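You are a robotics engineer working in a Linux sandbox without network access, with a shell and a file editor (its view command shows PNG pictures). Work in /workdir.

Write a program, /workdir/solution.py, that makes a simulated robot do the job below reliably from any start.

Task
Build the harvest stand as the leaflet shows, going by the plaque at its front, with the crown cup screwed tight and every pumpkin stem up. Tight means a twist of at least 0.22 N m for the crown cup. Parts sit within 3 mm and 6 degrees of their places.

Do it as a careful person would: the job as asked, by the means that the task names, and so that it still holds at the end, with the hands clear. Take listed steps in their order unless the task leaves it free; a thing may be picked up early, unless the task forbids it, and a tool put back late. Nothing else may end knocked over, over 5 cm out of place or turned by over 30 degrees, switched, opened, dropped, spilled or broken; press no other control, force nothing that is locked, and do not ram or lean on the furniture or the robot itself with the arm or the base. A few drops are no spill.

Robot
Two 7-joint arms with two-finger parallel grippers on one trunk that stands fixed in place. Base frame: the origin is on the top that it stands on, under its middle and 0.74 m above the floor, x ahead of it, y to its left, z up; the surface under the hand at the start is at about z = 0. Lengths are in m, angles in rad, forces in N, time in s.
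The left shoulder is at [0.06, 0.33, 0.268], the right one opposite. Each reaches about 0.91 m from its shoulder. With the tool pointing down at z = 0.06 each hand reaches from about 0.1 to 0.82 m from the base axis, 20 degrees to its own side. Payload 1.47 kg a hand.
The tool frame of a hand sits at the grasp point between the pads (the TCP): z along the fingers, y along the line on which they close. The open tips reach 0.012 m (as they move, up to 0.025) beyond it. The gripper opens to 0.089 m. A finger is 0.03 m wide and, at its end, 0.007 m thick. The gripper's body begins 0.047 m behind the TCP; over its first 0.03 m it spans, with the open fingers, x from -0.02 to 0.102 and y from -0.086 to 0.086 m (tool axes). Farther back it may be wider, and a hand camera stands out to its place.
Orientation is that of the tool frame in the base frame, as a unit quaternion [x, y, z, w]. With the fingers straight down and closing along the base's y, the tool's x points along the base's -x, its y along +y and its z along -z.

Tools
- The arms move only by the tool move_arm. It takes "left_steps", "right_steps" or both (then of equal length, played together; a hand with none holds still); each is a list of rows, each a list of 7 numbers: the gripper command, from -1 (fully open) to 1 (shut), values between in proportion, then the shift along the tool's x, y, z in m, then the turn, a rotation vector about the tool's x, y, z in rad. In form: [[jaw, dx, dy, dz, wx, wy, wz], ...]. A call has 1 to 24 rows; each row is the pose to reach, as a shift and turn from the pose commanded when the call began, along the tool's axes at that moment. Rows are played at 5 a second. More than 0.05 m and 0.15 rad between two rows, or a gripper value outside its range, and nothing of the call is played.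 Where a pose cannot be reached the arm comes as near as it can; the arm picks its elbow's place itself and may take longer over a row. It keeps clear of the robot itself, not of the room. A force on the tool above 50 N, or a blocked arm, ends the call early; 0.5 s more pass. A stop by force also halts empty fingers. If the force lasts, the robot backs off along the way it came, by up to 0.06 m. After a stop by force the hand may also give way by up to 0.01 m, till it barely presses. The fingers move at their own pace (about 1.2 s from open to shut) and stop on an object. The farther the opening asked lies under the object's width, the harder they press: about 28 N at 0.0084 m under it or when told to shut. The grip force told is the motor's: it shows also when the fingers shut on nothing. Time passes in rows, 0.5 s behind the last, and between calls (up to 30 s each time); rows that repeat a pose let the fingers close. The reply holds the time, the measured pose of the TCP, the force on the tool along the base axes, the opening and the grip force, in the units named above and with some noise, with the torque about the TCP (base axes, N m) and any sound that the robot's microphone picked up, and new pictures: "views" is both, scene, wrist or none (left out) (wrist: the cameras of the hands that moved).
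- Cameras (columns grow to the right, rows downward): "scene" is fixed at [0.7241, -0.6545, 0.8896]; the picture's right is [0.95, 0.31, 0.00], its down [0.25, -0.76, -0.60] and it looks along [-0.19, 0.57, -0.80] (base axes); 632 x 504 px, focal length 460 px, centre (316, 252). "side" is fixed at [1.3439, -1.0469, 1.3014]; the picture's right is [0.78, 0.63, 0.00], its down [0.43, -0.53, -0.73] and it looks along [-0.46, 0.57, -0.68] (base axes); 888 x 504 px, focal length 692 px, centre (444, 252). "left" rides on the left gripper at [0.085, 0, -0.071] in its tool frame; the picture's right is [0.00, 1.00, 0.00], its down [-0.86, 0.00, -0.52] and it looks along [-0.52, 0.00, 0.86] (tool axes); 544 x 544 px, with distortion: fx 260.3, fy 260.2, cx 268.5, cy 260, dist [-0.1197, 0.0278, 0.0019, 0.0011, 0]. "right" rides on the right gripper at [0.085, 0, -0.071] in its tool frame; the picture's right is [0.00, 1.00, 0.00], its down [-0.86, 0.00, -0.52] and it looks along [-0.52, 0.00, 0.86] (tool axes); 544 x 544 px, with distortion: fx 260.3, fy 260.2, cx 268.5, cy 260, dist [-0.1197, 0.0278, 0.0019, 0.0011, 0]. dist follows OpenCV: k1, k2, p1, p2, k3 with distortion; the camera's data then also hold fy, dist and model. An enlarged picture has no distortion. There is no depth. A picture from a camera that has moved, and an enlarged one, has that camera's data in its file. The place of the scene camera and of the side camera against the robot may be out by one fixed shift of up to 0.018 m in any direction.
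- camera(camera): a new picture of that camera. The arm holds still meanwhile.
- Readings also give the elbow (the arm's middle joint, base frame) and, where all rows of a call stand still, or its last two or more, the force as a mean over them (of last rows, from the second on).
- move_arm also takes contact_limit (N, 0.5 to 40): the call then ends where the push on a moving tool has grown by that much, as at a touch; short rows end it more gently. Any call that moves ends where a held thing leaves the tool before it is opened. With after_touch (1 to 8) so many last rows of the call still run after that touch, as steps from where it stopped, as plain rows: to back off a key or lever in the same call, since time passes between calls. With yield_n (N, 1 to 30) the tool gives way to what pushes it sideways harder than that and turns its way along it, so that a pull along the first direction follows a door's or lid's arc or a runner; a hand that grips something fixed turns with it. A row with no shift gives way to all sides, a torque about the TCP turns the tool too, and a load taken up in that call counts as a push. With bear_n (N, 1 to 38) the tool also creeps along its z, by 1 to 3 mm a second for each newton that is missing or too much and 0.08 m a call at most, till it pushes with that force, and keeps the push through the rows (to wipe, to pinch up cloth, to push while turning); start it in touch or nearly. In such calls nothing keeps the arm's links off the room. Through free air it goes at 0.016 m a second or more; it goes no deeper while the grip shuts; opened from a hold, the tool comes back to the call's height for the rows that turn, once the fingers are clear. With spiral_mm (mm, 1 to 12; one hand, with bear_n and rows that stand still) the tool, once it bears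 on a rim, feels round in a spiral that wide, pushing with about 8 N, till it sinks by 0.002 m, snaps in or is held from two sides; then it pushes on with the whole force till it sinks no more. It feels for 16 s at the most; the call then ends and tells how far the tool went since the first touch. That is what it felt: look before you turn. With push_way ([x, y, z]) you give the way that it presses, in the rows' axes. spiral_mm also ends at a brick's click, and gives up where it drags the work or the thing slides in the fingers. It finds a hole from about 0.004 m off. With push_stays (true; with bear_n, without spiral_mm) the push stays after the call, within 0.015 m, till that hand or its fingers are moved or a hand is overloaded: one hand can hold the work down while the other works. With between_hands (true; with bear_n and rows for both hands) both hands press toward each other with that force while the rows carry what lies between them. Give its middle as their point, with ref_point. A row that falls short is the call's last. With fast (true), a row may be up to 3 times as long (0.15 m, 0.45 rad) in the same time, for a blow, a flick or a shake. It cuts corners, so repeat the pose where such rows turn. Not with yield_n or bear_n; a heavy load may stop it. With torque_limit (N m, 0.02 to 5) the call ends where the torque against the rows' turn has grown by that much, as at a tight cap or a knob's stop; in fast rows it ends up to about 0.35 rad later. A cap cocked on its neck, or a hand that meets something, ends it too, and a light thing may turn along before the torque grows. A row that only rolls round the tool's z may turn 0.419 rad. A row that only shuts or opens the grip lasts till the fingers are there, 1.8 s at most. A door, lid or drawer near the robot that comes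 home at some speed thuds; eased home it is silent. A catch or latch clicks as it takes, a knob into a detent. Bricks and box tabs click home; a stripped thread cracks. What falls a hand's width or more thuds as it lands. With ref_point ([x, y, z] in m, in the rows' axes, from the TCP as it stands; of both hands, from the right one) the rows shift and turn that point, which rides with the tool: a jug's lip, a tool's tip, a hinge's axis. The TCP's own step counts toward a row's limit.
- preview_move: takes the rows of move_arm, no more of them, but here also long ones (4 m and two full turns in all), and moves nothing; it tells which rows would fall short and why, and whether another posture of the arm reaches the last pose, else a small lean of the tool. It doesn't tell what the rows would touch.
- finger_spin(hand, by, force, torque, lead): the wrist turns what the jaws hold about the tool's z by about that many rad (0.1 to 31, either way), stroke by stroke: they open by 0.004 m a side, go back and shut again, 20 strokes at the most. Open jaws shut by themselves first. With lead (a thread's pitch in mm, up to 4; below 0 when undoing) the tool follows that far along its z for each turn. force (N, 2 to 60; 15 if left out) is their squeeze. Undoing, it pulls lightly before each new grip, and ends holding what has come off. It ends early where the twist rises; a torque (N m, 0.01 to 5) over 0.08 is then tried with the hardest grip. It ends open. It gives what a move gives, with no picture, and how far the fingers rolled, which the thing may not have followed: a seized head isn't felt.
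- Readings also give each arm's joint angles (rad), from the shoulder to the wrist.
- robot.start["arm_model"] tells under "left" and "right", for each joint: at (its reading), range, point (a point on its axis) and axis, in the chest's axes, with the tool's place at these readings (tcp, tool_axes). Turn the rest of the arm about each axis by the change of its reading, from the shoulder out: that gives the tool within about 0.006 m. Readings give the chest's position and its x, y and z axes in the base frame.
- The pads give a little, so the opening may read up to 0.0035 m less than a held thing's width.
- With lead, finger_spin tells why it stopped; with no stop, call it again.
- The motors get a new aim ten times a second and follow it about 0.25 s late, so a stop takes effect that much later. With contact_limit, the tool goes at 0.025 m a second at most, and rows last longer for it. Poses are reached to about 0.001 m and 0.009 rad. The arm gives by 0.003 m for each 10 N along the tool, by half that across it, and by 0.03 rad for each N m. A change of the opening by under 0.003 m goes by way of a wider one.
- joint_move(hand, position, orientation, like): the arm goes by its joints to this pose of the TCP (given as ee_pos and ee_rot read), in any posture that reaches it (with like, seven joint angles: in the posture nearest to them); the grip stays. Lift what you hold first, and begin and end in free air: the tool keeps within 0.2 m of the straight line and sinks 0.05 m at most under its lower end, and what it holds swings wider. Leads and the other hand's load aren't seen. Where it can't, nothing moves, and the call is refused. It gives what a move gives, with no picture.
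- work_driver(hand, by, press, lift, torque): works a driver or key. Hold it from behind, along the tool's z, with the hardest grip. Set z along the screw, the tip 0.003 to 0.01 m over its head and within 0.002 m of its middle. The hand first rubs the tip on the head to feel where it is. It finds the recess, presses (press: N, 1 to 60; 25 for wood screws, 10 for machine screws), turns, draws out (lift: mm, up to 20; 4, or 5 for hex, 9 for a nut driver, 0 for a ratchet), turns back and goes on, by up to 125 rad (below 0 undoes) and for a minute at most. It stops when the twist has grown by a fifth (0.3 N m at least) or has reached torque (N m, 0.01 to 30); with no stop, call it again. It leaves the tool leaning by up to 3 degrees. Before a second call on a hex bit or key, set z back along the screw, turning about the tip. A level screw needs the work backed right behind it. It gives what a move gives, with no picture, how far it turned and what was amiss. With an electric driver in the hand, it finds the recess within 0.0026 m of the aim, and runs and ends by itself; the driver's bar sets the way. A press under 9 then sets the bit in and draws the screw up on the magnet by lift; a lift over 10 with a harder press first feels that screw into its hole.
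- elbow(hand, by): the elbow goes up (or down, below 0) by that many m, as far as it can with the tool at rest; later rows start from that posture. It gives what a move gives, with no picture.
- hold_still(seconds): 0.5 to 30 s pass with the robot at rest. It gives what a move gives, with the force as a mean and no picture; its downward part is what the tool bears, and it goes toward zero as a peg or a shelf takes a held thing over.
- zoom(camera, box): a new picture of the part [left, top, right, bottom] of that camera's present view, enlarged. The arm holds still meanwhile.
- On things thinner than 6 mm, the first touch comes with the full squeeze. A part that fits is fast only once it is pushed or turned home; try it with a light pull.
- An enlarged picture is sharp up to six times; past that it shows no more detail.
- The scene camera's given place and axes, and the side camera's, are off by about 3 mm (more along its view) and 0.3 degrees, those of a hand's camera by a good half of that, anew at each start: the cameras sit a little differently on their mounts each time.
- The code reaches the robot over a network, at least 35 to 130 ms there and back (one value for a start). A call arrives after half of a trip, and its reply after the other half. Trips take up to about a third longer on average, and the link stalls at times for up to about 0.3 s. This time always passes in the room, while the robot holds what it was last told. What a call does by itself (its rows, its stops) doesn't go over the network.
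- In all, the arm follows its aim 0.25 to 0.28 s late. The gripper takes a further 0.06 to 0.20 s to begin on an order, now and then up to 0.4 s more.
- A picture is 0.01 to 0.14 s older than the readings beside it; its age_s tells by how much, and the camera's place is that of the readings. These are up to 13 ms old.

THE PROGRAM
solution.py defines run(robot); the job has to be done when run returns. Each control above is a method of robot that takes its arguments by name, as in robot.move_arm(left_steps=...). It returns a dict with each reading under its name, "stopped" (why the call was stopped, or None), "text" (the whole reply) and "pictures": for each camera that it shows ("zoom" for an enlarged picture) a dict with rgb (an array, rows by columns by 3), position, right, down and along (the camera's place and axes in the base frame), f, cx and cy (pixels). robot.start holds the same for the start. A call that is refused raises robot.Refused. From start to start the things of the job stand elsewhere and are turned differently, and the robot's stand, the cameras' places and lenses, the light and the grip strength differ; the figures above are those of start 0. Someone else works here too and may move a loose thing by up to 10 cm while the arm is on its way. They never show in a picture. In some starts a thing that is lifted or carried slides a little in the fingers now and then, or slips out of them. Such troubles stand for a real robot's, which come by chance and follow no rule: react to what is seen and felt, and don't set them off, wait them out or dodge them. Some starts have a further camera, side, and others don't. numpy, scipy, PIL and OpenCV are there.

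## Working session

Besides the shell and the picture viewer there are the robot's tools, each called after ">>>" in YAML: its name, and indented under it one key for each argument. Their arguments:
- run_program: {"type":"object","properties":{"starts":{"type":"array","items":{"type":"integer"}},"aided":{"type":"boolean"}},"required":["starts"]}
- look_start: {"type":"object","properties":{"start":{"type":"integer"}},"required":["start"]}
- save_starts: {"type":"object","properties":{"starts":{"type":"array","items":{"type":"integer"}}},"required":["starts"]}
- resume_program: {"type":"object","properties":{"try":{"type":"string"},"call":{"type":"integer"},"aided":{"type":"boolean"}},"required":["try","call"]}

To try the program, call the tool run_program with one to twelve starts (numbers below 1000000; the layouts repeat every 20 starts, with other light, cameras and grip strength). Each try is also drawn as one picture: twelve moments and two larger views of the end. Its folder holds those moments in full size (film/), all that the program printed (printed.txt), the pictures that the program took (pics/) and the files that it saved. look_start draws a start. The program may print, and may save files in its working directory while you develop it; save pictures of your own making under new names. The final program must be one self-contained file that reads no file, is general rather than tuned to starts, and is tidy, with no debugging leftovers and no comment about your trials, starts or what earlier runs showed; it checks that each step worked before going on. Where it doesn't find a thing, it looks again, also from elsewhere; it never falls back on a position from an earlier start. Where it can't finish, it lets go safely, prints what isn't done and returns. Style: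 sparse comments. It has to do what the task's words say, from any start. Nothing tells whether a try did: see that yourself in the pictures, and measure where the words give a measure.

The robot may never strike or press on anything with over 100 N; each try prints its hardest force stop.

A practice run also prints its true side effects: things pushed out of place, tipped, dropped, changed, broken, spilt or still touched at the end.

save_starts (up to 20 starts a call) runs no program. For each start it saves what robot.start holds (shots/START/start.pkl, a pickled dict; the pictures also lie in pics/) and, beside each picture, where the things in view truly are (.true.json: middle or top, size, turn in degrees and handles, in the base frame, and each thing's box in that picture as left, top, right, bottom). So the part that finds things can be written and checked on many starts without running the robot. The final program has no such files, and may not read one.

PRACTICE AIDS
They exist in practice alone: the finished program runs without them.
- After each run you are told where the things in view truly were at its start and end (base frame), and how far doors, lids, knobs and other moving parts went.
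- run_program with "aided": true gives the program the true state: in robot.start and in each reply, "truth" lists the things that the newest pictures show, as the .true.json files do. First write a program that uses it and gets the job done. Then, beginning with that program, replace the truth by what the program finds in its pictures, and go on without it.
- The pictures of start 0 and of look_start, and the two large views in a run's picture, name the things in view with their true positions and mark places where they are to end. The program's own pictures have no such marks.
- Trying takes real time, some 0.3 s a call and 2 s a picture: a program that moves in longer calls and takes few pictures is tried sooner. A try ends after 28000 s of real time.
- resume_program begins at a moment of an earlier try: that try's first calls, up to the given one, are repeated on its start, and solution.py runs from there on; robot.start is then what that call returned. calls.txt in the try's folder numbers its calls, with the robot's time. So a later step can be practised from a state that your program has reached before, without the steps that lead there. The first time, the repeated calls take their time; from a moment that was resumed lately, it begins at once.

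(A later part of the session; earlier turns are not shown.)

```bash
cd /workdir && cat src/1_geom.py src/2_kit.py src/4_arm.py; cat dev/job3.py dev/hook.py dev/show.sh
```

```text
"""Builds the harvest stand of the leaflet, working from the hand cameras."""
from contextlib import suppress
from copy import copy
from dataclasses import dataclass
from functools import cache, cached_property
from itertools import product

import cv2
import numpy as np
from scipy.ndimage import gaussian_filter1d, grey_dilation, maximum_filter1d
from scipy.optimize import least_squares
from scipy.spatial.transform import Rotation

PI = np.pi
UP = np.array([0.0, 0.0, 1.0])


# ---------------------------------------------------------------- geometry

def pose(position, rotvec=(0, 0, 0)):
    T = np.eye(4)
    T[:3, :3] = cv2.Rodrigues(np.array(rotvec, float))[0]
    T[:3, 3] = position
    return T


def upright(x, y, z, yaw=0.0):
    return pose([x, y, z], [0, 0, yaw])


def hand_pose(position, yaw, tilt=0.0):
    """Fingers down, camera towards yaw; a positive tilt leans the wrist away from the camera."""
    return pose(position, [0, 0, yaw]) @ np.diag([1.0, -1, -1, 1]) @ pose([0, 0, 0], [0, tilt, 0])


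def hand_angles(T):
    return np.arctan2(T[0, 1], -T[1, 1]), np.arctan2(T[2, 0], -T[2, 2])


def about(point, rotvec):
    return pose(point, rotvec) @ pose(-point)


def raised(T, dz):
    return pose([0, 0, dz]) @ T


def apply(T, points):
    return np.asarray(points) @ T[:3, :3].T + T[:3, 3]


def inverse(T):
    return np.linalg.inv(T)


def yaw_of(T):
    return np.arctan2(T[1, 0], T[0, 0])


def turn_of(T):
    return Rotation.from_matrix(T[:3, :3]).as_rotvec()


def wrap(angle, period=2 * PI):
    return (angle + period / 2) % period - period / 2


def heading(angle):
    return np.stack([np.cos(angle), np.sin(angle), 0 * angle], -1)


def norm(v):
    return np.linalg.norm(v, axis=-1)


def unit(v):
    return v / np.maximum(norm(v), 1e-12)[..., None]


def circle(r, z, n=48):
    return r * heading(np.arange(n) * 2 * PI / n) + z * UP


def square(half, z):
    return np.array([[half, half, z], [-half, half, z], [-half, -half, z], [half, -half, z]])


def lathe(*profile):
    return np.vstack([circle(r, z) for r, z in profile])


def prism(half, z0, z1):
    return np.vstack([square(half, z0), square(half, z1)])


def between(A, B, n):
    """n poses leading from A (left out) to B."""
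    turn = turn_of(inverse(A) @ B)
    return [pose(s * (B[:3, 3] - A[:3, 3])) @ A @ pose([0, 0, 0], s * turn)
            for s in np.arange(1, n + 1) / n]


# ---------------------------------------------------------------- the kit

MAT_TOP = 0.008
BASE_TOP = 0.024
POST_TOP, STUD_TOP = 0.1911, 0.206
BORE = 0.00875
LEANS = (0.0, -0.13, -0.26, 0.17, 0.33, 0.48)


@dataclass(frozen=True, eq=False)
class Kind:
    """A part's shape, in a frame at the middle of its foot."""
    name: str
    radius: float
    height: float
    solids: tuple          # convex pieces, as vertices
    skin: str = "grey"     # the colour that it has from all sides
    rims: tuple = ()       # closed edges that show from above
    soles: tuple = ()      # and from below
    rings: tuple = ()      # brass rings: bearing, distance, mean radius
    ring_wall: float = 0.0
    ring_height: float = 0.0
    marks: tuple = ()      # colours and points that have them when it stands, the main colour first
    crest: tuple = ()      # such marks that tell its top from its bottom
    crest_from: float = 0.2  # least cosine between its axis and a view that shows the crest
    ribs: tuple = ()       # meridians along which creases may run
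    floor: float = 0.0     # height at which other parts stand on or in it
    width: float = 0.0     # between the pads
    pinch: float = 0.0     # height at which the pads hold it
    tilts: tuple = LEANS   # leans of the hand that suit it
    grain: float = 0.001   # how far its true outline may stray from this shape
    doubt: float = 0.38    # the rating that other things may get when they are taken for it
    is_square: bool = False

    @cached_property
    def hull(self):
        return np.vstack([*self.solids, circle(self.radius, 0)] if self.rings else self.solids)

    @cached_property
    def middle(self):
        return self.hull[:, 2].max() / 2 * UP


def pumpkin(name, skin, stem_colour, radius, bulge, height, stem, pinch, marks):
    def profile(angles, sink):
        return zip(radius - bulge + (bulge - sink) * np.cos(angles), height / 2 + (height / 2 - sink) * np.sin(angles))

    ribs = np.stack([circle(r, z) for r, z in profile(np.linspace(-1.75, 1.75, 15), 0.0015)], 1)
    crest = ((stem_colour, circle(0.004, height - 0.001, 8)), (skin, circle(0.013, height - 0.001, 12)))
    return Kind(name, radius, height + stem, (lathe(*profile(np.linspace(-PI / 2, PI / 2, 13), 0.0)),), skin,
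                marks=marks, crest=crest, ribs=tuple(ribs), width=2 * radius, pinch=pinch, grain=0.002)


def spacer(name, width, height, pinch, tilts):
    half = width / 2 - 0.0003
    return Kind(name, 0.707 * width, height, (prism(half, 0, height),), "brown",
                rims=(square(half, height), square(BORE, height)), soles=(square(half, 0), square(BORE, 0)),
                marks=(("wood", circle(width / 4 + 0.006, height, 12)), ("hole", circle(0.005, height, 8))),
                width=width, pinch=pinch, tilts=tilts, doubt=0.62, is_square=True)


BASE = Kind("stand base", 0.119, BASE_TOP,
            (prism(0.00775, BASE_TOP, POST_TOP), lathe((0.00375, POST_TOP), (0.00375, 0.2052), (0.003, STUD_TOP))),
            rims=(circle(0.003, STUD_TOP),), floor=BASE_TOP, ring_wall=0.00245, ring_height=0.0056,
            rings=tuple((k * PI / 3, 0.085, 0.02195 if k % 2 else 0.02895) for k in range(6)))
POT = Kind("thumb pot", 0.026, 0.046,
           (lathe((0.0175, 0), (0.025, 0.0385)), lathe((0.026, 0.0385), (0.026, 0.045), (0.025, 0.046))),
           rims=(circle(0.0225, 0.046),), soles=(circle(0.0175, 0),), floor=0.005, width=0.052, pinch=0.040, doubt=0.6,
           marks=(("pale", circle(0.024, 0.045, 12)), ("grey", circle(0.007, 0.042, 8)),
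                  ("grey", circle(0.002, 0.042, 4))))
PLUG = Kind("thyme plug", 0.021, 0.081, (lathe((0.0135, 0), (0.0147, 0.002), (0.0206, 0.0438)),), "dark",
            rims=(circle(0.0179, 0.0475), circle(0.0206, 0.0438)), width=0.0412, pinch=0.048,
            marks=(("green", circle(0.009, 0.072, 12)),), crest=(("green", circle(0.011, 0.068, 24)),), crest_from=-0.6)
WHITE = pumpkin("white pumpkin", "grey", "stem", 0.026, 0.0145, 0.0368, 0.006, 0.022,
                (("pale", circle(0.018, 0.028, 12)), ("stem", circle(0.002, 0.040, 4))))
LONG = spacer("long spacer", 0.036, 0.095, 0.081, (0.7,))
DECK = Kind("round deck", 0.082, 0.012, (prism(0.0137, 0.008, 0.024),),
            rims=(square(0.0137, 0.024), square(BORE, 0.024)), floor=0.008, ring_wall=0.002, ring_height=0.0047,
            rings=tuple((k * PI / 2, 0.0545, 0.0247) for k in range(4)),
            width=0.028, pinch=0.0225, tilts=(0.5,), doubt=0.5, is_square=True)
CUP = Kind("candle cup", 0.0225, 0.022,
           (lathe((0.020, 0), (0.0223, 0.0036), (0.0223, 0.0205), (0.0213, 0.022)),), "yellow",
           rims=(circle(0.0167, 0.022), circle(0.0213, 0.022)), floor=0.004, width=0.045, pinch=0.020, doubt=0.52,
           marks=(("yellow", circle(0.0195, 0.021, 16)),))
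CANDLE = Kind("candle", 0.015, 0.046,
              (lathe((0.0135, 0), (0.015, 0.0015), (0.015, 0.044), (0.0135, 0.046)),), "yellow",
              rims=(circle(0.0135, 0.046),), soles=(circle(0.0135, 0),), width=0.030, pinch=0.036, doubt=0.48,
              marks=(("yellow", circle(0.011, 0.015, 8)), ("wax", circle(0.010, 0.045, 8))),
              crest=(("thin", np.outer((0.050, 0.0515, 0.053), UP)),), crest_from=-0.15)
ORANGE = pumpkin("orange pumpkin", "orange", "not orange", 0.0218, 0.0098, 0.0307, 0.009, 0.023,
                 (("orange", circle(0.016, 0.020, 16)),))
SHORT = spacer("short spacer", 0.028, 0.050, 0.044, (0.0, 0.25, 0.5, 0.7))
CROWN = Kind("crown cup", 0.0275, 0.031,
             (lathe((0.0133, 0), (0.0133, 0.015)), lathe((0.022, 0.015), (0.0271, 0.0205), (0.0271, 0.030))), "yellow",
             rims=(circle(0.0243, 0.031),), soles=(circle(0.0133, 0),), floor=0.0205, width=0.055, pinch=0.026,
             tilts=(0.0, 0.25, 0.5), doubt=0.48,
             marks=(("yellow", np.vstack([circle(0.025, 0.029, 16), circle(0.01, 0.029, 4)])),))
ON_POST = (LONG, DECK, SHORT, CROWN)
KIT = {DECK: 1, POT: 3, PLUG: 3, WHITE: 3, ORANGE: 3, CANDLE: 2, CROWN: 1, CUP: 2, LONG: 1, SHORT: 1}


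# ---------------------------------------------------------------- the arms

OPEN = 0.089
HIGH = 0.34
PAD = 0.012
HOP = 6
CAMERA_SEAT = (0.085, 0.0, -0.071)
UPPER_ARM, FOREARM = 0.2977, 0.351


class Trouble(Exception):
    """Something did not work and may be tried again."""


class GiveUp(Exception):
    """The job cannot be finished."""


class Arm:
    def __init__(self, robot, readings, name):
        self.robot, self.readings, self.name = robot, readings, name
        self.side = 1 if name == "left" else -1
        self.model = {key: np.array(value) for key, value in robot.start["arm_model"][name].items()}
        self.chest = pose(robot.start["chest position"])
        self.shoulder = apply(self.chest, self.model["point"][0])
        self.opening, self.loaded = OPEN, False
        self.room_behind = 0.0
        self.mishaps = []
        self.mount, self.cast = np.eye(4), PLATE_CAST
        given = View(robot.start["pictures"][name]).nominal
        self.camera = pose(CAMERA_SEAT, turn_of(inverse(self.tool) @ given))
        self.camera_shift = given[:3, 3] - apply(self.tool, CAMERA_SEAT)
        self.lens = View(robot.start["pictures"][name], self)

    def read(self, what):
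        return np.array(self.readings[f"{self.name}_{what}"])

    @property
    def tool(self):
        return pose(self.read("ee_pos"), Rotation.from_quat(self.read("ee_rot")).as_rotvec())

    @property
    def gap(self):
        return float(self.read("finger_gap"))

    def call(self, control, **arguments):
        reply = getattr(self.robot, control)(**arguments)
        self.readings.update(reply)
        if self.loaded and self.gap < self.opening + 0.004:
            self.loaded = False
            raise Trouble(f"the {self.name} hand is empty")
        return reply

    def look(self, points=None):
        """A picture of the hand camera, enlarged on the given points if there are any."""
        size = np.array(self.lens.rgb.shape[1::-1])
        pixels = np.array([0 * size, size]) if points is None else self.view_from(self.tool).project(points)
        pixels = np.clip(pixels, 0, size)
        half = max(np.ptp(pixels, axis=0).max() / 2, size.max() / 12)
        if half < 0.45 * size.min():
            middle = np.clip((pixels.min(0) + pixels.max(0)) / 2, half, size - half)
            box = np.r_[middle - half, middle + half].tolist()
            view = View(self.call("zoom", camera=self.name, box=box)["pictures"]["zoom"], self)
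        else:
            view = View(self.call("camera", camera=self.name)["pictures"][self.name], self)
        self.readings[f"{self.name}_ee_pos"] = view.tool[:3, 3]
        self.readings[f"{self.name}_ee_rot"] = Rotation.from_rotvec(turn_of(view.tool)).as_quat()
        return view

    def view_from(self, T):
        """The camera as it would stand with the tool at T."""
        view = copy(self.lens)
        view.tool, view.nominal, view.mount, view.gap = T, T @ self.camera, self.mount, self.gap
        return view

    def rows(self, poses):
        jaw = float(np.clip(1 - 2 * self.opening / OPEN, -1, 1))
        steps = [inverse(self.tool) @ T for T in poses]
        return {f"{self.name}_steps": [[jaw] + T[:3, 3].tolist() + turn_of(T).tolist() for T in steps]}

    def play(self, poses, **options):
        """Moves through the poses; gives the reason if that was cut short."""
        while poses:
            rows, last = [], self.tool
            while poses and len(rows) < 24:
                step = inverse(last) @ poses[0]
                n = int(max(norm(step[:3, 3]) / 0.048, norm(turn_of(step)) / 0.14)) + 1
                last = between(last, poses[0], n)[0]
                if norm(turn_of(inverse(self.tool) @ last)) > 1.8:
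                    break
                rows.append(last)
                poses = poses[1:] if n == 1 else poses
            stopped = self.call("move_arm", **self.rows(rows), **options)["stopped"]
            if stopped:
                return stopped
        return None

    def bearing(self, position):
        return np.arctan2(position[1] - self.shoulder[1], position[0] - self.shoulder[0])

    def wrist(self, T):
        """The wrist's centre and its roll for a tool pose, with the elbow up."""
        axis = T[:3, 2]
        flange = T[:3, 3] - 0.247 * axis
        ahead = heading(self.bearing(flange)) - 0.4 * UP
        ahead = unit(ahead - (ahead @ axis) * axis)
        return flange - 0.076 * ahead, np.arctan2(ahead @ T[:3, 1], ahead @ T[:3, 0])

    def strain(self, T):
        """Zero for an easy pose, above one where the arm is overstretched, overturned or leans far back."""
        centre, roll = self.wrist(T)
        span = centre - self.shoulder
        bend = (UPPER_ARM ** 2 + span @ span - FOREARM ** 2) / (2 * UPPER_ARM * norm(span))
        lean = np.arctan2(span[2], norm(span[:2])) + np.arccos(np.clip(bend, -1, 1)) + 0.177 - PI / 2
        return max(0, (norm(span) - 0.59) / 0.048, (0.22 - norm(span[:2])) / 0.05,
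                   (abs(roll) - 2.4) / 0.45, (lean - 0.38 - self.room_behind) / 0.18)

    def crossing(self, A, B):
        """Level poses from under A to under B, HOP of them to a swing, rolling the wrist the way that it can."""
        a, b = ([self.bearing(T[:3, 3]), norm((T[:3, 3] - self.shoulder)[:2]), *hand_angles(T)] for T in (A, B))
        turn = self.wrist(B)[1] - self.wrist(A)[1] + b[0] - a[0]
        turn += wrap(b[2] - a[2] - turn)
        b[2] = a[2] + turn
        lean = max(abs(a[3]), abs(b[3]))
        swings = int(max(norm((B - A)[:2, 3]) / 0.22, abs(turn) * (0.3 + 1.5 * lean), abs(b[3] - a[3]) / 0.5)) + 1
        return [hand_pose(self.shoulder * [1, 1, 0] + reach * heading(bearing), yaw, tilt)
                for bearing, reach, yaw, tilt in np.linspace(a, b, HOP * swings + 1)]

    def move(self, *poses, **options):
        """Moves through the poses and eases into the last."""
        last = poses[-1]
        back = ([self.tool, *poses][-2] - last)[:3, 3]
        easing = [pose(unit(back) * rest) @ last for rest in (0.012, 0.003) if norm(back) > 1.5 * rest]
        self.confirm(last, self.play([*poses[:-1], *easing, last, last], **options))

    def confirm(self, T, stopped):
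        if norm((self.tool - T)[:3, 3]) > (0.003 if stopped else 0.01):
            raise self.mishap(T, f"was stopped: {stopped}" if stopped else "fell short")

    def mishap(self, T, what):
        """Notes a pose that is better avoided from now on."""
        self.mishaps.append(T)
        return Trouble(f"the {self.name} hand {what}")

    def settle(self, T, point, within):
        """Corrects the pose until a point of the tool frame stands right over its place."""
        for _ in range(6):
            if np.abs(apply(self.tool, point) - apply(T, point))[:2].max() < within:
                break
            self.move(T)

    def set_opening(self, opening):
        self.opening, self.loaded = min(opening, OPEN), False
        self.play([self.tool] * 2)

    def grip(self, width, slack=0.0):
        self.set_opening(width - slack - 0.014)
        if not -0.008 - slack < self.gap - width < 0.004 + slack:
            raise self.mishap(self.tool, "did not get a hold")
        self.loaded = True

    def tool_at(self, joints):
        T = self.chest
        for point, axis, turn in zip(self.model["point"], self.model["axis"], joints - self.model["at"]):
            T = T @ about(point, turn * axis)
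        return T @ pose(self.model["tcp"], Rotation.from_matrix(self.model["tool_axes"].T).as_rotvec())

    def swing(self, T):
        """Goes to T by the joints, ending with the elbow straight over the line from shoulder to wrist."""
        def miss(joints):
            error = inverse(T) @ self.tool_at(joints)
            return np.r_[error[:3, 3], 0.2 * turn_of(error), joints[2]]

        guess = [-self.side * self.bearing(T[:3, 3]), 0, 0, 1.8, 0, 1.3, self.side * self.wrist(T)[1]]
        try:
            reply = self.call("joint_move", hand=self.name, position=T[:3, 3].tolist(),
                              orientation=Rotation.from_matrix(T[:3, :3]).as_quat().tolist(),
                              like=least_squares(miss, guess).x.tolist())
        except self.robot.Refused as refusal:
            raise self.mishap(T, f"found no way: {refusal}") from None
        self.confirm(T, reply["stopped"])




NOTES=[]
_real=run
def run(robot):
    import pickle
    rng=np.random.default_rng(int(robot.start['pictures']['scene']['rgb'].sum())%10000)
    swing,place,work,leads=Arm.swing,Builder.place,Builder.work_through,Bench.set_leads;st={'n':-1}
    def place2(s,arm,step,yaw):
        st['n']=rng.integers(0,2) if step.tries==1 and rng.random()<DROP.get(step.kind.name,0) else -1
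        try:place(s,arm,step,yaw)
        finally:st['n']=-1
    def swing2(arm,T):
        if arm.loaded:
            st['n']-=1
            if st['n']==-1:
                way=between(arm.tool,T,8);n=rng.integers(0,4);rows=arm.rows(way)
                for r in list(rows.values())[0][n:]:r[0]=-1
                dbg('DROP',B.held.kind.name)
                arm.loaded=False;arm.call('move_arm',fast=True,**rows);arm.play([arm.tool]*2);arm.loaded=True
                arm.call('hold_still',seconds=.5)
        swing(arm,T)
    def work2(s,steps):
        while True:
            try:return work(s,[x for x in steps if x in s.steps])
            except GiveUp as e:
                dbg('GIVEUP',str(e));print('GIVEUP',e)
                for a in s.arms:s.let_go(a)
                s.busy=None
                x=next((x for x in s.steps if not s.is_done(x)),None)
                if x is None or x.kind in ON_POST:raise
                s.parts=[p for p in s.parts if not p.fallen]
                for k,n in s.missing().items():KIT[k]-=n
                s.steps=[y for y in s.steps if y is not x and y.under is not x]
    def leads2(s,p):
        leads(s,p);s.leads=s.leads[:4]
    Arm.swing,Builder.place,Builder.work_through,Bench.set_leads=swing2,place2,work2,leads2
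    import builtins
    globals()['print']=lambda *a,**k:builtins.print(*a,**k) if 'trying again' not in str(a[0]) else None
    try:_real(robot)
    finally:pickle.dump(NOTES,open('notes.pkl','wb'))
DROP={k.name:.3 for k in KIT};DROP['round deck']=.1


_run=run
def run(robot):
    import pickle,time,traceback
    log=[]
    def strip(r):
        r=dict(r);r['pictures']={c:{k:v for k,v in p.items() if k!='rgb'} for c,p in r.get('pictures',{}).items()};return r
    st=dict(robot.start)
    if 'left' not in st.get('pictures',{}) or 'right' not in st['pictures']:
        st.update(robot.hold_still(seconds=0.5));st['pictures']={c:robot.camera(camera=c)['pictures'][c] for c in('left','right','scene')}
    class W:
        start=st;Refused=robot.Refused
        def __getattr__(s,n):
            def f(**k):
                try:r=getattr(robot,n)(**k)
                except robot.Refused as e:
                    log.append((n,k,str(e)));raise
                log.append((n,k,strip(r)));return r
            return f
    log.append(('start',{},strip(robot.start)))
    globals()['LOG']=log
    t=time.time();c=time.process_time()
    init=Builder.__init__
    def keep(s,r):
        init(s,r);globals()['B']=s
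    Builder.__init__=keep
    try:_run(W())
    except Exception as e: traceback.print_exc(file=open('dbg.txt','a'));print(repr(e))
    finally:
        pickle.dump(dict(arms={a.name:(a.mount,a.cast) for a in B.arms},parts=[(p.kind.name,p.pose) for p in B.parts],clutter=B.clutter and B.clutter.heights),open('state.pkl','wb'))
        pickle.dump(log,open('log.pkl','wb'));print('real %.0f cpu %.0f'%(time.time()-t,time.process_time()-c))
for d in "$@"; do echo "== $d"; grep -v -E '^[0-9]+ +(held|far|pick|down|support|placed|calib|plaque|check|stock|stand|spin|started|twist) |gap [0-9.]+ [0-9]|tilt -?0|^    ' /workdir/runs/$d/dbg.txt | cut -c1-130; done
```

```bash
cd /workdir && cat src/3_view.py
```

```text
# ---------------------------------------------------------------- pictures

PLATE_CAST = (0.11, 0.09)
UNSEEN = 0.45
IN_PLACE = np.zeros((1, 3))
OPPONENT = np.array([[0.35, 0.45, 0.2], [1.5, -1.5, 0], [0, 1.5, -1.5]], np.float32).T


class View:
    """One picture with its camera. For a hand camera, arm supplies the corrections that are known."""

    def __init__(self, picture, arm=None):
        self.rgb = picture["rgb"].astype(np.float32)
        self.focal = float(picture["f"]), float(picture.get("fy", picture["f"]))
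        self.centre = float(picture["cx"]), float(picture["cy"])
        self.dist = picture.get("dist")
        axes = np.array([picture["right"], picture["down"], picture["along"]]).T
        self.nominal = pose(picture["position"], Rotation.from_matrix(axes).as_rotvec())
        self.mount, self.cast, self.tool, self.gap = np.eye(4), PLATE_CAST, None, 0.0
        self.hiders, self.fields = [], {}
        if arm:
            self.nominal[:3, 3] -= arm.camera_shift
            self.mount, self.cast, self.gap = arm.mount, arm.cast, arm.gap
            self.tool = self.nominal @ inverse(arm.camera)

    @property
    def frame(self):
        return self.nominal @ self.mount

    @property
    def eye(self):
        return self.frame[:3, 3]

    def project(self, points, frame=None):
        return self.through_lens(*np.moveaxis(apply(inverse(self.frame if frame is None else frame), points), -1, 0))

    def project_shifted(self, points, shifts):
        """Pixels of all the points (columns) at all the shifts (rows)."""
        points, shifts = apply(inverse(self.frame), points).T, (shifts @ self.frame[:3, :3]).T
        return self.through_lens(*points.astype(np.float32, "C")[:, None] + shifts.astype(np.float32, "C")[..., None])

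    def through_lens(self, x, y, z):
        depth = np.maximum(z, 1e-3)
        x, y = np.clip(x / depth, -4, 4), np.clip(y / depth, -4, 4)
        if self.dist is not None:
            k1, k2, p1, p2, k3 = self.dist
            r = x * x + y * y
            gain = 1 + r * (k1 + r * (k2 + r * k3))
            x, y = (x * gain + 2 * p1 * x * y + p2 * (r + 2 * x * x),
                    y * gain + p1 * (r + 2 * y * y) + 2 * p2 * x * y)
        return np.stack([x * self.focal[0] + self.centre[0], y * self.focal[1] + self.centre[1]], -1)

    def scale(self, point):
        """Pixels per metre near a point."""
        return self.focal[0] / max(apply(inverse(self.frame), point)[2], 0.03)

    @property
    def table_scale(self):
        return self.scale(self.eye * [1, 1, 0] + 0.04 * UP)

    def sample(self, pixels, image=None):
        image = self.rgb if image is None else image
        flat = pixels.reshape(-1, 2).astype(np.float32)
        rows = np.pad(flat, ((0, -len(flat) % 1024 + 1024), (0, 0))).reshape(-1, 1024, 2)
        values = cv2.remap(image, rows, None, cv2.INTER_LINEAR, borderMode=cv2.BORDER_REPLICATE)
        values = values.reshape((-1,) + image.shape[2:])[:len(flat)]
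        return values.reshape(pixels.shape[:-1] + image.shape[2:])

    @cached_property
    def colours(self):
        """How much each pixel is of each colour, judged against the cast of the base plate."""
        logs = np.log(cv2.GaussianBlur(self.rgb, (0, 0), 0.8) + 8)
        red = logs[..., 0] - logs[..., 1] - float(self.cast[0])
        warm = logs[..., 1] - logs[..., 2] - float(self.cast[1])
        size = int(0.035 * self.table_scale) | 1
        light = logs[..., 1] - cv2.blur(logs[..., 1], (4 * size, 4 * size))
        dip = cv2.morphologyEx(logs[..., 1], cv2.MORPH_CLOSE, np.ones((size, size))) - logs[..., 1]
        levels = (45 * logs).astype(np.uint8)
        thin = cv2.absdiff(levels, cv2.medianBlur(levels, size // 9 + 2 | 1)).max(-1)
        thin = cv2.dilate(thin, np.ones((size // 18 + 1 | 1,) * 2)).astype(np.float32)
        grey = ramp(warm + red, 0.26, 0.12) * ramp(red, -0.2, -0.12)
        yellow = ramp(warm, 0.33, 0.5) * ramp(red, -0.1, -0.02) * ramp(red, 0.38, 0.28)
        orange = ramp(warm, 0.35, 0.5) * ramp(red, 0.25, 0.35)
        return {"grey": grey, "pale": grey * ramp(light, -0.1, 0.2), "dark": ramp(light, -0.1, -0.4),
                "stem": ramp(warm, 0.12, 0.28) * ramp(warm, 0.7, 0.58) * ramp(red, 0.32, 0.22),
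                "yellow": yellow, "wax": yellow * ramp(light, -0.1, 0.25), "thin": ramp(thin, 3, 8),
                "brass": ramp(warm, 0.5, 0.6), "green": ramp(warm, 0.25, 0.4) * ramp(red, -0.02, -0.1),
                "orange": orange, "not orange": 1 - orange, "brown": ramp(red, 0.02, 0.1) * (1 - yellow) * (1 - orange),
                "wood": ramp(warm, 0.0, 0.08) * ramp(warm, 0.52, 0.42) * ramp(light, -0.5, -0.2),
                "hole": ramp(dip, 0.25, 0.7) * ramp(light, -0.2, -0.6)}

    def edge_field(self, width, off_brass):
        """For each pixel, how clear an edge of that width runs there, times cosine and sine of twice its direction."""
        if (width, off_brass) not in self.fields:
            soft = cv2.GaussianBlur(self.rgb, (0, 0), width) @ OPPONENT
            gain = width / 8 / (soft[..., :1] + 30)
            x, y = cv2.Sobel(soft, -1, 1, 0) * gain, cv2.Sobel(soft, -1, 0, 1) * gain
            xx, yy, xy = (x * x).sum(-1), (y * y).sum(-1), (x * y).sum(-1)
            strength = np.sqrt(xx + yy) + 1e-6
            weight = 1 / (strength * (strength + 0.02))
            if off_brass:
                weight *= 1 - cv2.dilate(self.colours["brass"], np.ones((int(0.003 * self.table_scale) + 3 | 1,) * 2))
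            self.fields[width, off_brass] = np.stack([xx - yy, 2 * xy], -1) * weight[..., None]
        return self.fields[width, off_brass]

    def shows(self, points, hiders=()):
        """Which points lie in the picture and behind neither the hand nor one of the hiders (upright cylinders)."""
        points = np.asarray(points)
        pixels = self.project(points)
        seen = np.all((pixels > 3) & (pixels < np.array(self.rgb.shape[1::-1]) - 4), -1)
        if self.tool is not None:
            to_tool = inverse(self.tool)
            eye = apply(to_tool, self.eye)
            rays = apply(to_tool, points) - eye + 1e-9
            enter, leave = 0.0, 1.0
            for (low, high), ray in zip((gripper_boxes(self.gap) - eye).T, np.moveaxis(rays, -1, 0)[..., None]):
                a, b = low / ray, high / ray
                enter, leave = np.maximum(enter, np.minimum(a, b)), np.minimum(leave, np.maximum(a, b))
            seen &= np.all(enter > leave, -1)
        x, y, radius, low, high = np.reshape([*self.hiders, *hiders], (-1, 5)).T
        px, py, pz = np.moveaxis(points, -1, 0)[..., None]
        dx, dy, dz = np.moveaxis(self.eye - points + 1e-9, -1, 0)[..., None]
        first, last = np.maximum((low - pz) / dz, 0), (high - pz) / dz
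        nearest = np.clip(((x - px) * dx + (y - py) * dy) / (dx * dx + dy * dy), first, last)
        return seen & np.all((last < first) | (np.hypot(x - px - nearest * dx, y - py - nearest * dy) > radius), -1)


def finger_reach(gap):
    return np.sqrt(0.055 ** 2 - (min(gap, 0.089) / 2 - 0.009) ** 2) - 0.0295


@cache
def gripper_boxes(gap):
    """Fingers, knuckles and body as boxes (low and high corner) in the tool frame."""
    half, tip = gap / 2, finger_reach(gap)
    finger = [([-0.016, half, tip - 0.05], [0.016, half + 0.008, tip]),
              ([-0.010, half, tip - 0.05], [0.010, half + 0.014, tip - 0.011]),
              ([-0.015, half, -0.047], [0.015, half + 0.022, tip - 0.04]),
              ([-0.008, half, -0.075], [0.008, 0.060 + 0.6 * half, tip - 0.056])]
    boxes = [np.sort(np.array(box) * [1, side, 1], 0) for box in finger for side in (1, -1)]
    return np.array(boxes + [([-0.023, -0.052, -0.07], [0.023, 0.052, -0.047])])


def ramp(x, zero, one):
    return np.clip((x - zero) / (one - zero), 0, 1)


def yellowness(rgb):
    return (rgb[..., 1] - rgb[..., 2]) / (rgb[..., 1] + 10)


def ground_grid(centre, reach, step, z):
    offsets = np.arange(-round(reach / step), round(reach / step) + 1) * step
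    x, y = np.meshgrid(centre[0] + offsets, centre[1] + offsets)
    return np.stack([x, y, np.full_like(x, z)], -1)


def find_rings(view, kind, centre, reach, z):
    """Best upright pose for a plate with brass rings near centre, and how clearly they show."""
    step = 0.002 if reach > 0.2 else 0.001
    margin = round(kind.radius / step)
    grid = ground_grid(centre, reach + margin * step, step, z + kind.floor + kind.ring_height / 2)
    flat = np.clip(yellowness(view.sample(view.project(grid))), -0.1, 0.6)
    seen = view.shows(grid)
    size = len(grid) - 2 * margin

    def shifted(image, offset):
        move = np.float32([[1, 0, -offset[0] / step], [0, 1, -offset[1] / step]])
        return cv2.warpAffine(image, move, image.shape[::-1], borderMode=cv2.BORDER_REPLICATE)

    ridges = {radius: 0 for _, _, radius in kind.rings}
    for way in circle(1, 0, 24):
        ridge = flat - np.maximum(shifted(flat, 0.006 * way), shifted(flat, -0.006 * way))
        ridge = np.clip(ridge, -0.15, 0.15) * seen
        for radius in ridges:
            ridges[radius] += shifted(ridge, radius * way) / (24 * 0.15 * len(kind.rings))
    best = (-1.0, None)
    for yaw in np.arange(0, PI / 2 if kind.is_square else 2 * PI / 3, 0.02):
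        total = 0
        for bearing, distance, radius in kind.rings:
            col, row = margin + np.round(distance / step * heading(yaw + bearing)[:2]).astype(int)
            total = total + ridges[radius][row:row + size, col:col + size]
        row, col = np.unravel_index(total.argmax(), total.shape)
        if total[row, col] > best[0]:
            best = (float(total[row, col]), upright(*grid[row + margin, col + margin, :2], z, yaw))
    return best


def resample(loop, spacing):
    """Evenly spaced points and tangents along a closed polygon."""
    sides = np.roll(loop, -1, 0) - loop
    ends = np.cumsum(norm(sides))
    at = np.arange(spacing / 2, ends[-1], spacing)
    k = np.searchsorted(ends, at)
    tangents = unit(sides[k])
    return loop[k] + sides[k] - (ends[k] - at)[:, None] * tangents, tangents


def outline(view, kind, T, spacing=0.0015):
    """Visible edges of a part: points in its own frame, outward picture normals, and which are brass rings."""
    eye = apply(inverse(T), view.eye)
    curves, hulls = [], []
    for solid in kind.solids:
        pixels = view.project(apply(T, solid)).astype(np.float32)
        order = cv2.convexHull(pixels, returnPoints=False)[:, 0]
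        hulls.append(pixels[order])
        curves.append(resample(solid[order], spacing))
    for k, (points, tangents) in enumerate(curves):
        pixels = view.project(apply(T, points))
        keep = np.ones(len(points), bool)
        for hull in hulls[:k] + hulls[k + 1:]:
            keep &= np.array([cv2.pointPolygonTest(hull, tuple(p), False) < 0 for p in pixels], bool)
        curves[k] = (points[keep], tangents[keep])
    curves += [resample(rim, spacing) for rim in kind.rims if eye[2] > rim[0, 2]]
    curves += [resample(sole, spacing) for sole in kind.soles if eye[2] < 0]
    if kind.is_square and T[2, 2] < 0.9:
        curves += [resample(np.array([corner, corner + kind.height * UP]), 2 * spacing)
                   for corner in kind.solids[0][:4] if np.all(eye[:2] / corner[:2] > 1)]
    if kind.is_square and eye[2] > kind.height:
        points, tangents = resample(square(BORE, 0), spacing / 2)
        through = np.abs(points + (eye - points) * kind.rims[0][0, 2] / eye[2])[:, :2].max(1) < BORE
        curves.append((points[through], tangents[through]))
    plain = sum(len(points) for points, _ in curves)
    for bearing, distance, radius in kind.rings:
        for side in (1, -1):
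            ways = circle(1, 0)
            points = distance * heading(bearing) + (radius + side * kind.ring_wall / 2) * ways
            wall_hidden = side * np.sum((eye - points) * ways, 1) < 0
            points[:, 2] = kind.floor + kind.ring_height * wall_hidden
            curves.append((points, side * np.cross(ways, UP)))
    points, tangents = (np.vstack(c) for c in zip(*curves))
    along = unit(view.project(apply(T, points + 1e-4 * tangents)) - view.project(apply(T, points)))
    x, y, z = apply(T, 0.065 * UP)
    leaves = [(x, y, 0.017, z - 0.015, z + 0.015)] * (kind is PLUG)
    seen = view.shows(apply(T, points), leaves)
    return points[seen], (along[:, ::-1] * [1, -1])[seen], (np.arange(len(points)) >= plain)[seen]


def nearest_edges(view, pixels, normals, brass, reach):
    """Distance along each normal to the likeliest edge, and a weight for it."""
    steps = np.arange(-np.ceil(reach) - 2, np.ceil(reach) + 2.1, 0.5)
    colours = view.sample(pixels[:, None] + steps[:, None] * normals[:, None])
    slope = gaussian_filter1d(colours @ OPPONENT, 2, axis=1, order=1)
    strength = norm(slope) / (colours.mean((1, 2))[:, None] + 30)
    strength[brass] = -gaussian_filter1d(yellowness(colours[brass]), 2, axis=1, order=1)
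    before, peak, after = strength[:, :-2], strength[:, 1:-1], strength[:, 2:]
    merit = np.sqrt(np.maximum(peak, 0)) * np.exp(-0.5 * (steps[1:-1] / reach) ** 2)
    merit *= (peak > before) & (peak >= after)
    k = np.arange(len(pixels)), merit.argmax(1)
    nudge = 0.25 * (after[k] - before[k]) / np.maximum(2 * peak[k] - before[k] - after[k], 1e-9)
    weight = np.clip((peak[k] - 0.004) / 0.012, 0, 1) * (merit[k] > 0)
    return steps[1:-1][k[1]] + np.clip(nudge, -0.25, 0.25), weight


def fit(views, kind, T, freedoms, reaches=(0.003, 0.002, 0.001, 0.001), mount_spread=None):
    """Pulls a part's outline onto the pictures' edges.

    freedoms are rows of shift and turn in the part's frame, each as long as its likely error.
    With mount_spread the camera's seat is fitted as well. Gives the pose and the share of the outline that matches.
    """
    freedoms = np.array(freedoms, float)
    n = len(freedoms)
    x = np.zeros(n if mount_spread is None else n + 6)

    def part_at(x):
        twist = x[:n] @ freedoms
        return T @ pose(twist[:3], twist[3:])

    def mount_at(x, view):
        return view.mount if mount_spread is None else pose(*(x[n:] * mount_spread).reshape(2, 3))

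    def pixels_at(x, view, points):
        return view.project(apply(part_at(x), points), view.nominal @ mount_at(x, view))

    match = 0.0
    for reach in reaches:
        rows = []
        for view in views:
            points, normals, brass = outline(view, kind, part_at(x))
            if len(points) < 10:
                return T, 0.0
            pixels = pixels_at(x, view, points)
            window = max(reach * view.scale(apply(part_at(x), points.mean(0))), 2.0)
            offset, weight = nearest_edges(view, pixels, normals, brass, window)
            slopes = [np.sum((pixels_at(x + d, view, points) - pixels) * normals, 1) / 0.01
                      for d in 0.01 * np.eye(len(x))]
            rows.append((np.array(slopes).T * 3 / window, offset * 3 / window, weight))
        J, offset, weight = (np.concatenate(r) for r in zip(*rows))
        step = np.zeros(len(x))
        for _ in range(8):
            w = 0.3 * weight / (1 + (offset - J @ step) ** 2)
            step = np.linalg.solve((J.T * w) @ J + np.eye(len(x)), (J.T * w) @ offset - x)
        x = x + step
        match = float(np.mean(weight * (np.abs(offset - J @ step) < 1.5)))
        for view in views:
            view.mount = mount_at(x, view)
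    return part_at(x), match


def doubled(directions):
    x, y = np.moveaxis(directions, -1, 0)
    return np.stack([x * x - y * y, 2 * x * y], -1).astype(np.float32)


def creasing(view, field, ribs, shifts):
    """How clearly creases run along some of a pumpkin's meridians, for each of the shifts."""
    outward = unit(np.cross(np.gradient(ribs, axis=0), np.gradient(ribs, axis=1)))
    seen = (np.sum(outward * unit(view.eye - ribs), -1) > 0.4) & view.shows(ribs)
    across = -doubled(unit(np.gradient(view.project(ribs), axis=1)))[seen]
    edges = np.sum(view.sample(view.project_shifted(ribs[seen], shifts), field) * across, -1)
    along_ribs = edges @ np.eye(len(ribs), dtype=np.float32)[np.nonzero(seen)[0]] / 8
    return np.cbrt(np.mean(np.maximum(along_ribs, 0) ** 3, 1)) / 0.35


def cresting(view, kind, T, shifts):
    """How clearly the stem, wick or leaves show on top of a part at T, for each of the shifts."""
    crest = [(colour, apply(T, points)) for colour, points in kind.crest]
    if any(unit(view.eye - points[0]) @ T[:3, 2] < kind.crest_from or view.shows(points).mean() < 0.7
           for _, points in crest):
        return np.full(len(shifts), UNSEEN)
    score = np.ones(len(shifts))
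    for colour, points in crest:
        score *= view.sample(view.project_shifted(points, shifts), view.colours[colour]).mean(1)
    return score


def likeness(view, kind, T, shifts, grain):
    """How well the picture fits the part at T, for each of the shifts; the more of its edges show, the better."""
    spacing = max(0.002, 2.5 * grain)
    points, normals, _ = outline(view, kind, T, spacing)
    if len(points) < 10:
        return np.zeros(len(shifts))
    field = view.edge_field(max(round(2 * grain * view.scale(T[:3, 3])) / 2, 1.0), kind in (POT, WHITE))
    edges = view.sample(view.project_shifted(apply(T, points), shifts), field)
    usual = (2 * PI * kind.radius + kind.height) * (1 + 0.3 * len(kind.rims)) / spacing
    score = edges.reshape(len(shifts), -1) @ doubled(normals).ravel() / np.sqrt(len(points) * usual)
    if kind.ribs:
        score *= creasing(view, field, apply(T, kind.ribs), shifts)
    return score * (0.4 + 0.6 * cresting(view, kind, T, shifts))


def best_first(found):
    return sorted(found, key=lambda result: -result[0])


def sweep(views, kind, poses, shifts, grain=0.0004):
    """Each pose at the shift where it looks most like the pictures, as (score, pose), the best first."""
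    found = []
    for T in poses:
        scores = np.mean([likeness(view, kind, T, shifts, grain) for view in views], 0)
        scores *= shifts[:, 2] + apply(T, kind.hull)[:, 2].min() > -0.002 - 2 * grain
        found.append((float(scores.max()), pose(shifts[scores.argmax()]) @ T))
    return best_first(found)


def on_table(kind):
    freedoms = np.diag([0.01, 0.01, 0, 0, 0, 0.2])
    return freedoms[[0, 1, 5] if kind.is_square or kind.rings else [0, 1]]


def level_shifts(reach, step):
    return ground_grid([0, 0], reach, step, 0.0).reshape(-1, 3)


def cube_shifts(n, step):
    return np.array(list(product(np.arange(-n, n + 1) * step, repeat=3)))


def pinpoint(views, kind, T, reach=0.009):
    """The exact pose of a part within reach of T, and the share of its edges that match, if its top is up."""
    if kind.rings:
        return fit(views, kind, T, on_table(kind), np.geomspace(reach / 3, 0.001, 5))
    _, T = sweep(views, kind, [T], level_shifts(reach, 0.0006))[0]
    T, match = fit(views, kind, T, on_table(kind), (kind.grain,) * 3)
    return T, match * (np.mean([cresting(view, kind, T, IN_PLACE) for view in views]) > 0.9 * UNSEEN)


def find_held(view, kind, T):
    """Likewise for a part that may have slid or pivoted between fingers that close along its y."""
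    ray = unit(apply(inverse(T), view.eye) - kind.height / 2 * UP) * [1, 0, 1]
    across = np.cross(ray, [0, 1, 0])
    freedoms = [[*0.004 * across, 0, 0, 0], [0, 0.001, 0, 0, 0, 0]]
    depths, pivots = [0.0], [0.0]
    if not kind.ribs:
        freedoms += [[*0.004 * ray, 0, 0, 0], [-0.1 * kind.pinch, 0, 0, 0, 0.1, 0]]
        depths, pivots = np.arange(-3, 4) * 0.002, np.arange(-2, 3) * 0.06
    if kind.is_square:
        freedoms += [[0, 0.01 * kind.pinch, 0, 0.01, 0, 0], [0, 0, 0, 0, 0, 0.01]]
    if kind.rings:
        return fit([view], kind, T, freedoms)
    shifts = np.array([a * across + b * ray for a in np.arange(-14, 15) * 0.0007 for b in depths])
    poses = [T @ about(kind.pinch * UP, [0, pivot, 0]) for pivot in pivots]
    stayed = sweep([view], kind, [T], level_shifts(0.001, 0.0005))[0]
    slid = sweep([view], kind, poses, shifts @ T[:3, :3].T)[0]
    if stayed[0] > 0.8 * slid[0] and not kind.is_square:
        return fit([view], kind, stayed[1], 0.1 * on_table(kind), (kind.grain,) * 3)
    return fit([view], kind, slid[1], freedoms, (kind.grain,) * 3)


def colour_score(views, kind, feet):
    """How well the colours fit an upright part at each of these places."""
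    total, count = 0.0, 0.0
    for view in views:
        middle = feet + kind.height / 2 * UP
        seen = view.shows(middle[..., None, :] + circle(kind.radius, 0, 4)).all(-1)
        score = 1.0
        for colour, points in kind.marks:
            score = score * view.sample(view.project(feet[..., None, :] + points), view.colours[colour]).mean(-1)
        if not kind.is_square:
            around = circle(kind.radius + 0.006, 0, 12)
            beyond = (middle - view.eye) @ around.T > 0
            points = feet[..., None, :] + around + beyond[..., None] * kind.height * UP
            score = score * (1 - 0.8 * view.sample(view.project(points), view.colours[kind.marks[0][0]]).mean(-1))
        total, count = total + seen * score, count + seen
    return total / np.maximum(count, 1)


def find_upright(views, kind, centre, reach, z=MAT_TOP, most=5):
    """Upright parts of a kind near centre, as (score, pose), the best first."""
    if kind.rings:
        score, T = max((find_rings(view, kind, centre, reach, z) for view in views), key=lambda found: found[0])
        return [(score, fit(views, kind, T, on_table(kind))[0])] if score > 0.25 else []
    step = 0.003 if reach > 0.05 else 0.0015
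    grid = ground_grid(centre, reach, step, z)
    scores = cv2.GaussianBlur(colour_score(views, kind, grid), (0, 0), 0.003 / step)
    found = []
    for _ in range(most):
        peak = np.unravel_index(scores.argmax(), scores.shape)
        if scores[peak] < 0.15:
            break
        foot = grid[peak]
        scores[norm(grid - foot) < 0.03] = 0
        good = showing(views, foot + kind.middle)
        yaws = np.arange(4) * PI / 8 if kind.is_square else [0.0]
        fits = [fit(good, kind, upright(*foot, yaw), on_table(kind), (0.004, 0.003, 0.002, 0.002)) for yaw in yaws]
        T, match = max(fits, key=lambda result: result[1])
        found.append((float(np.sqrt(colour_score(good, kind, T[:3, 3]) * match)), T))
    return best_first(found)


def attitudes(kind):
    """Ways in which a part may lie, with its middle at the origin."""
    poses = []
    for tilt in np.arange(5 if kind.is_square else 9) * PI / 8:
        n = max(round((22 if kind.is_square else 16) * np.sin(tilt)), 1)
        poses += [upright(0, 0, 0, k * 2 * PI / n) @ pose([0, 0, 0], [0, tilt, 0]) @ upright(*-kind.middle, roll * PI / 6)
                  for k in range(n) for roll in range(3 if kind.is_square else 1)]
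    return poses


def resting_places(views, kind, centre, reach, cylinders):
    """Points just above the table or the known parts, at which the pictures agree on a part's colour."""
    c = np.array(cylinders)
    points = np.vstack([level_shifts(reach, 0.004) + [*centre[:2], z] for z in np.arange(0.013, 0.25, 0.008)])
    points = points[points[:, 2] < np.maximum(ceiling(points, c[c[:, 2] > 0.012], 0.02), 0.01) + 0.012 + max(kind.middle[2], 0.025)]
    near = norm(points[:, None, :2] - c[:, :2]) < c[:, 2] + 0.008
    points = points[~np.any(near & (points[:, 2:] > c[:, 3] - 0.008) & (points[:, 2:] < c[:, 4] + 0.008), 1)]
    votes = 0
    for view in views:
        skin = cv2.GaussianBlur(view.colours[kind.skin], (0, 0), 0.008 * view.scale(centre))
        votes += view.shows(points) * np.where(view.sample(view.project(points), skin) > 0.3, 1, -9)
    return points[votes > 1]


def showing(views, point):
    return [view for view in views if view.shows(point)] or views


def spread_out(found, kind, each):
    """The best finds, so many at most for each place."""
    kept, middles = [], np.zeros((0, 3))
    for score, T in best_first(found):
        if np.sum(norm(middles - apply(T, kind.middle)) < 0.025) < each:
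            kept.append((score, T))
            middles = np.vstack([middles, apply(T, kind.middle)])
    return kept


def rating(views, kind, T):
    """How well a part at T explains the edges of the pictures and the colour within them."""
    scores = []
    for view in showing(views, apply(T, kind.middle)):
        points = np.vstack([outline(view, kind, T)[0], kind.middle])
        inside = apply(T, kind.middle + np.multiply.outer((0.55, 0.85), points - kind.middle))
        skin = view.sample(view.project(inside), view.colours[kind.skin]).mean()
        scores.append(likeness(view, kind, T, IN_PLACE, 0.0005)[0] * ramp(skin, 0.2, 0.8))
    return float(np.sum(scores) / max(len(scores), 2.3))


def find_fallen(views, kind, places):
    """Parts of a kind that lie in any way with their middles near the places, as (score, pose), the best first."""
    poses, found = attitudes(kind), []
    tiles = np.floor((places - places.min(0, initial=1))[:, :2] / 0.06) @ [1, 1000]
    for tile in np.unique(tiles):
        points = places[tiles == tile]
        there = pose(points.mean(0)) @ poses
        found += sweep(showing(views, points.mean(0)), kind, there, points - points.mean(0), 0.0015)
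    for each, turn, step, grain in ((12, 0.2, 0.002, 0.001), (5, 0.1, 0.001, 0.0007), (2, 0.05, 0.0005, 0.0005)):
        turns = [about(kind.middle, way) for way in cube_shifts(1, turn) if kind.is_square or not way[2]]
        found = [sweep(showing(views, apply(T, kind.middle)), kind, T @ turns, cube_shifts(2, step), grain)[0]
                 for _, T in spread_out(found, kind, each)[:6 * each]]
    return spread_out([(rating(views, kind, T), T) for _, T in found], kind, 1)


def stereo_points(first, second):
    """Points above the table, from two pictures whose cameras stand side by side along x."""
    step = 0.0025
    grid = ground_grid(first.eye, 1.0, step, 0.0)
    flats = [view.sample(view.project(grid), np.sqrt(255 * view.rgb[..., 1])).astype(np.uint8)
             for view in (first, second)]
    matcher = cv2.StereoSGBM_create(-16, 96, 7, 400, 1600, disp12MaxDiff=1, uniquenessRatio=25,
                                    speckleWindowSize=600, speckleRange=1)
    shift = matcher.compute(*flats) / 16 * step
    detail = cv2.blur(np.abs(cv2.Sobel(flats[0], cv2.CV_32F, 1, 0)), (7, 7))
    sure = (shift > 0) & (detail > 12)
    grid, shift = grid[sure], shift[sure, None]
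    points = grid + shift / (shift + norm(second.eye - first.eye)) * (first.eye - grid)
    return points[first.shows(points) & second.shows(points)]
```

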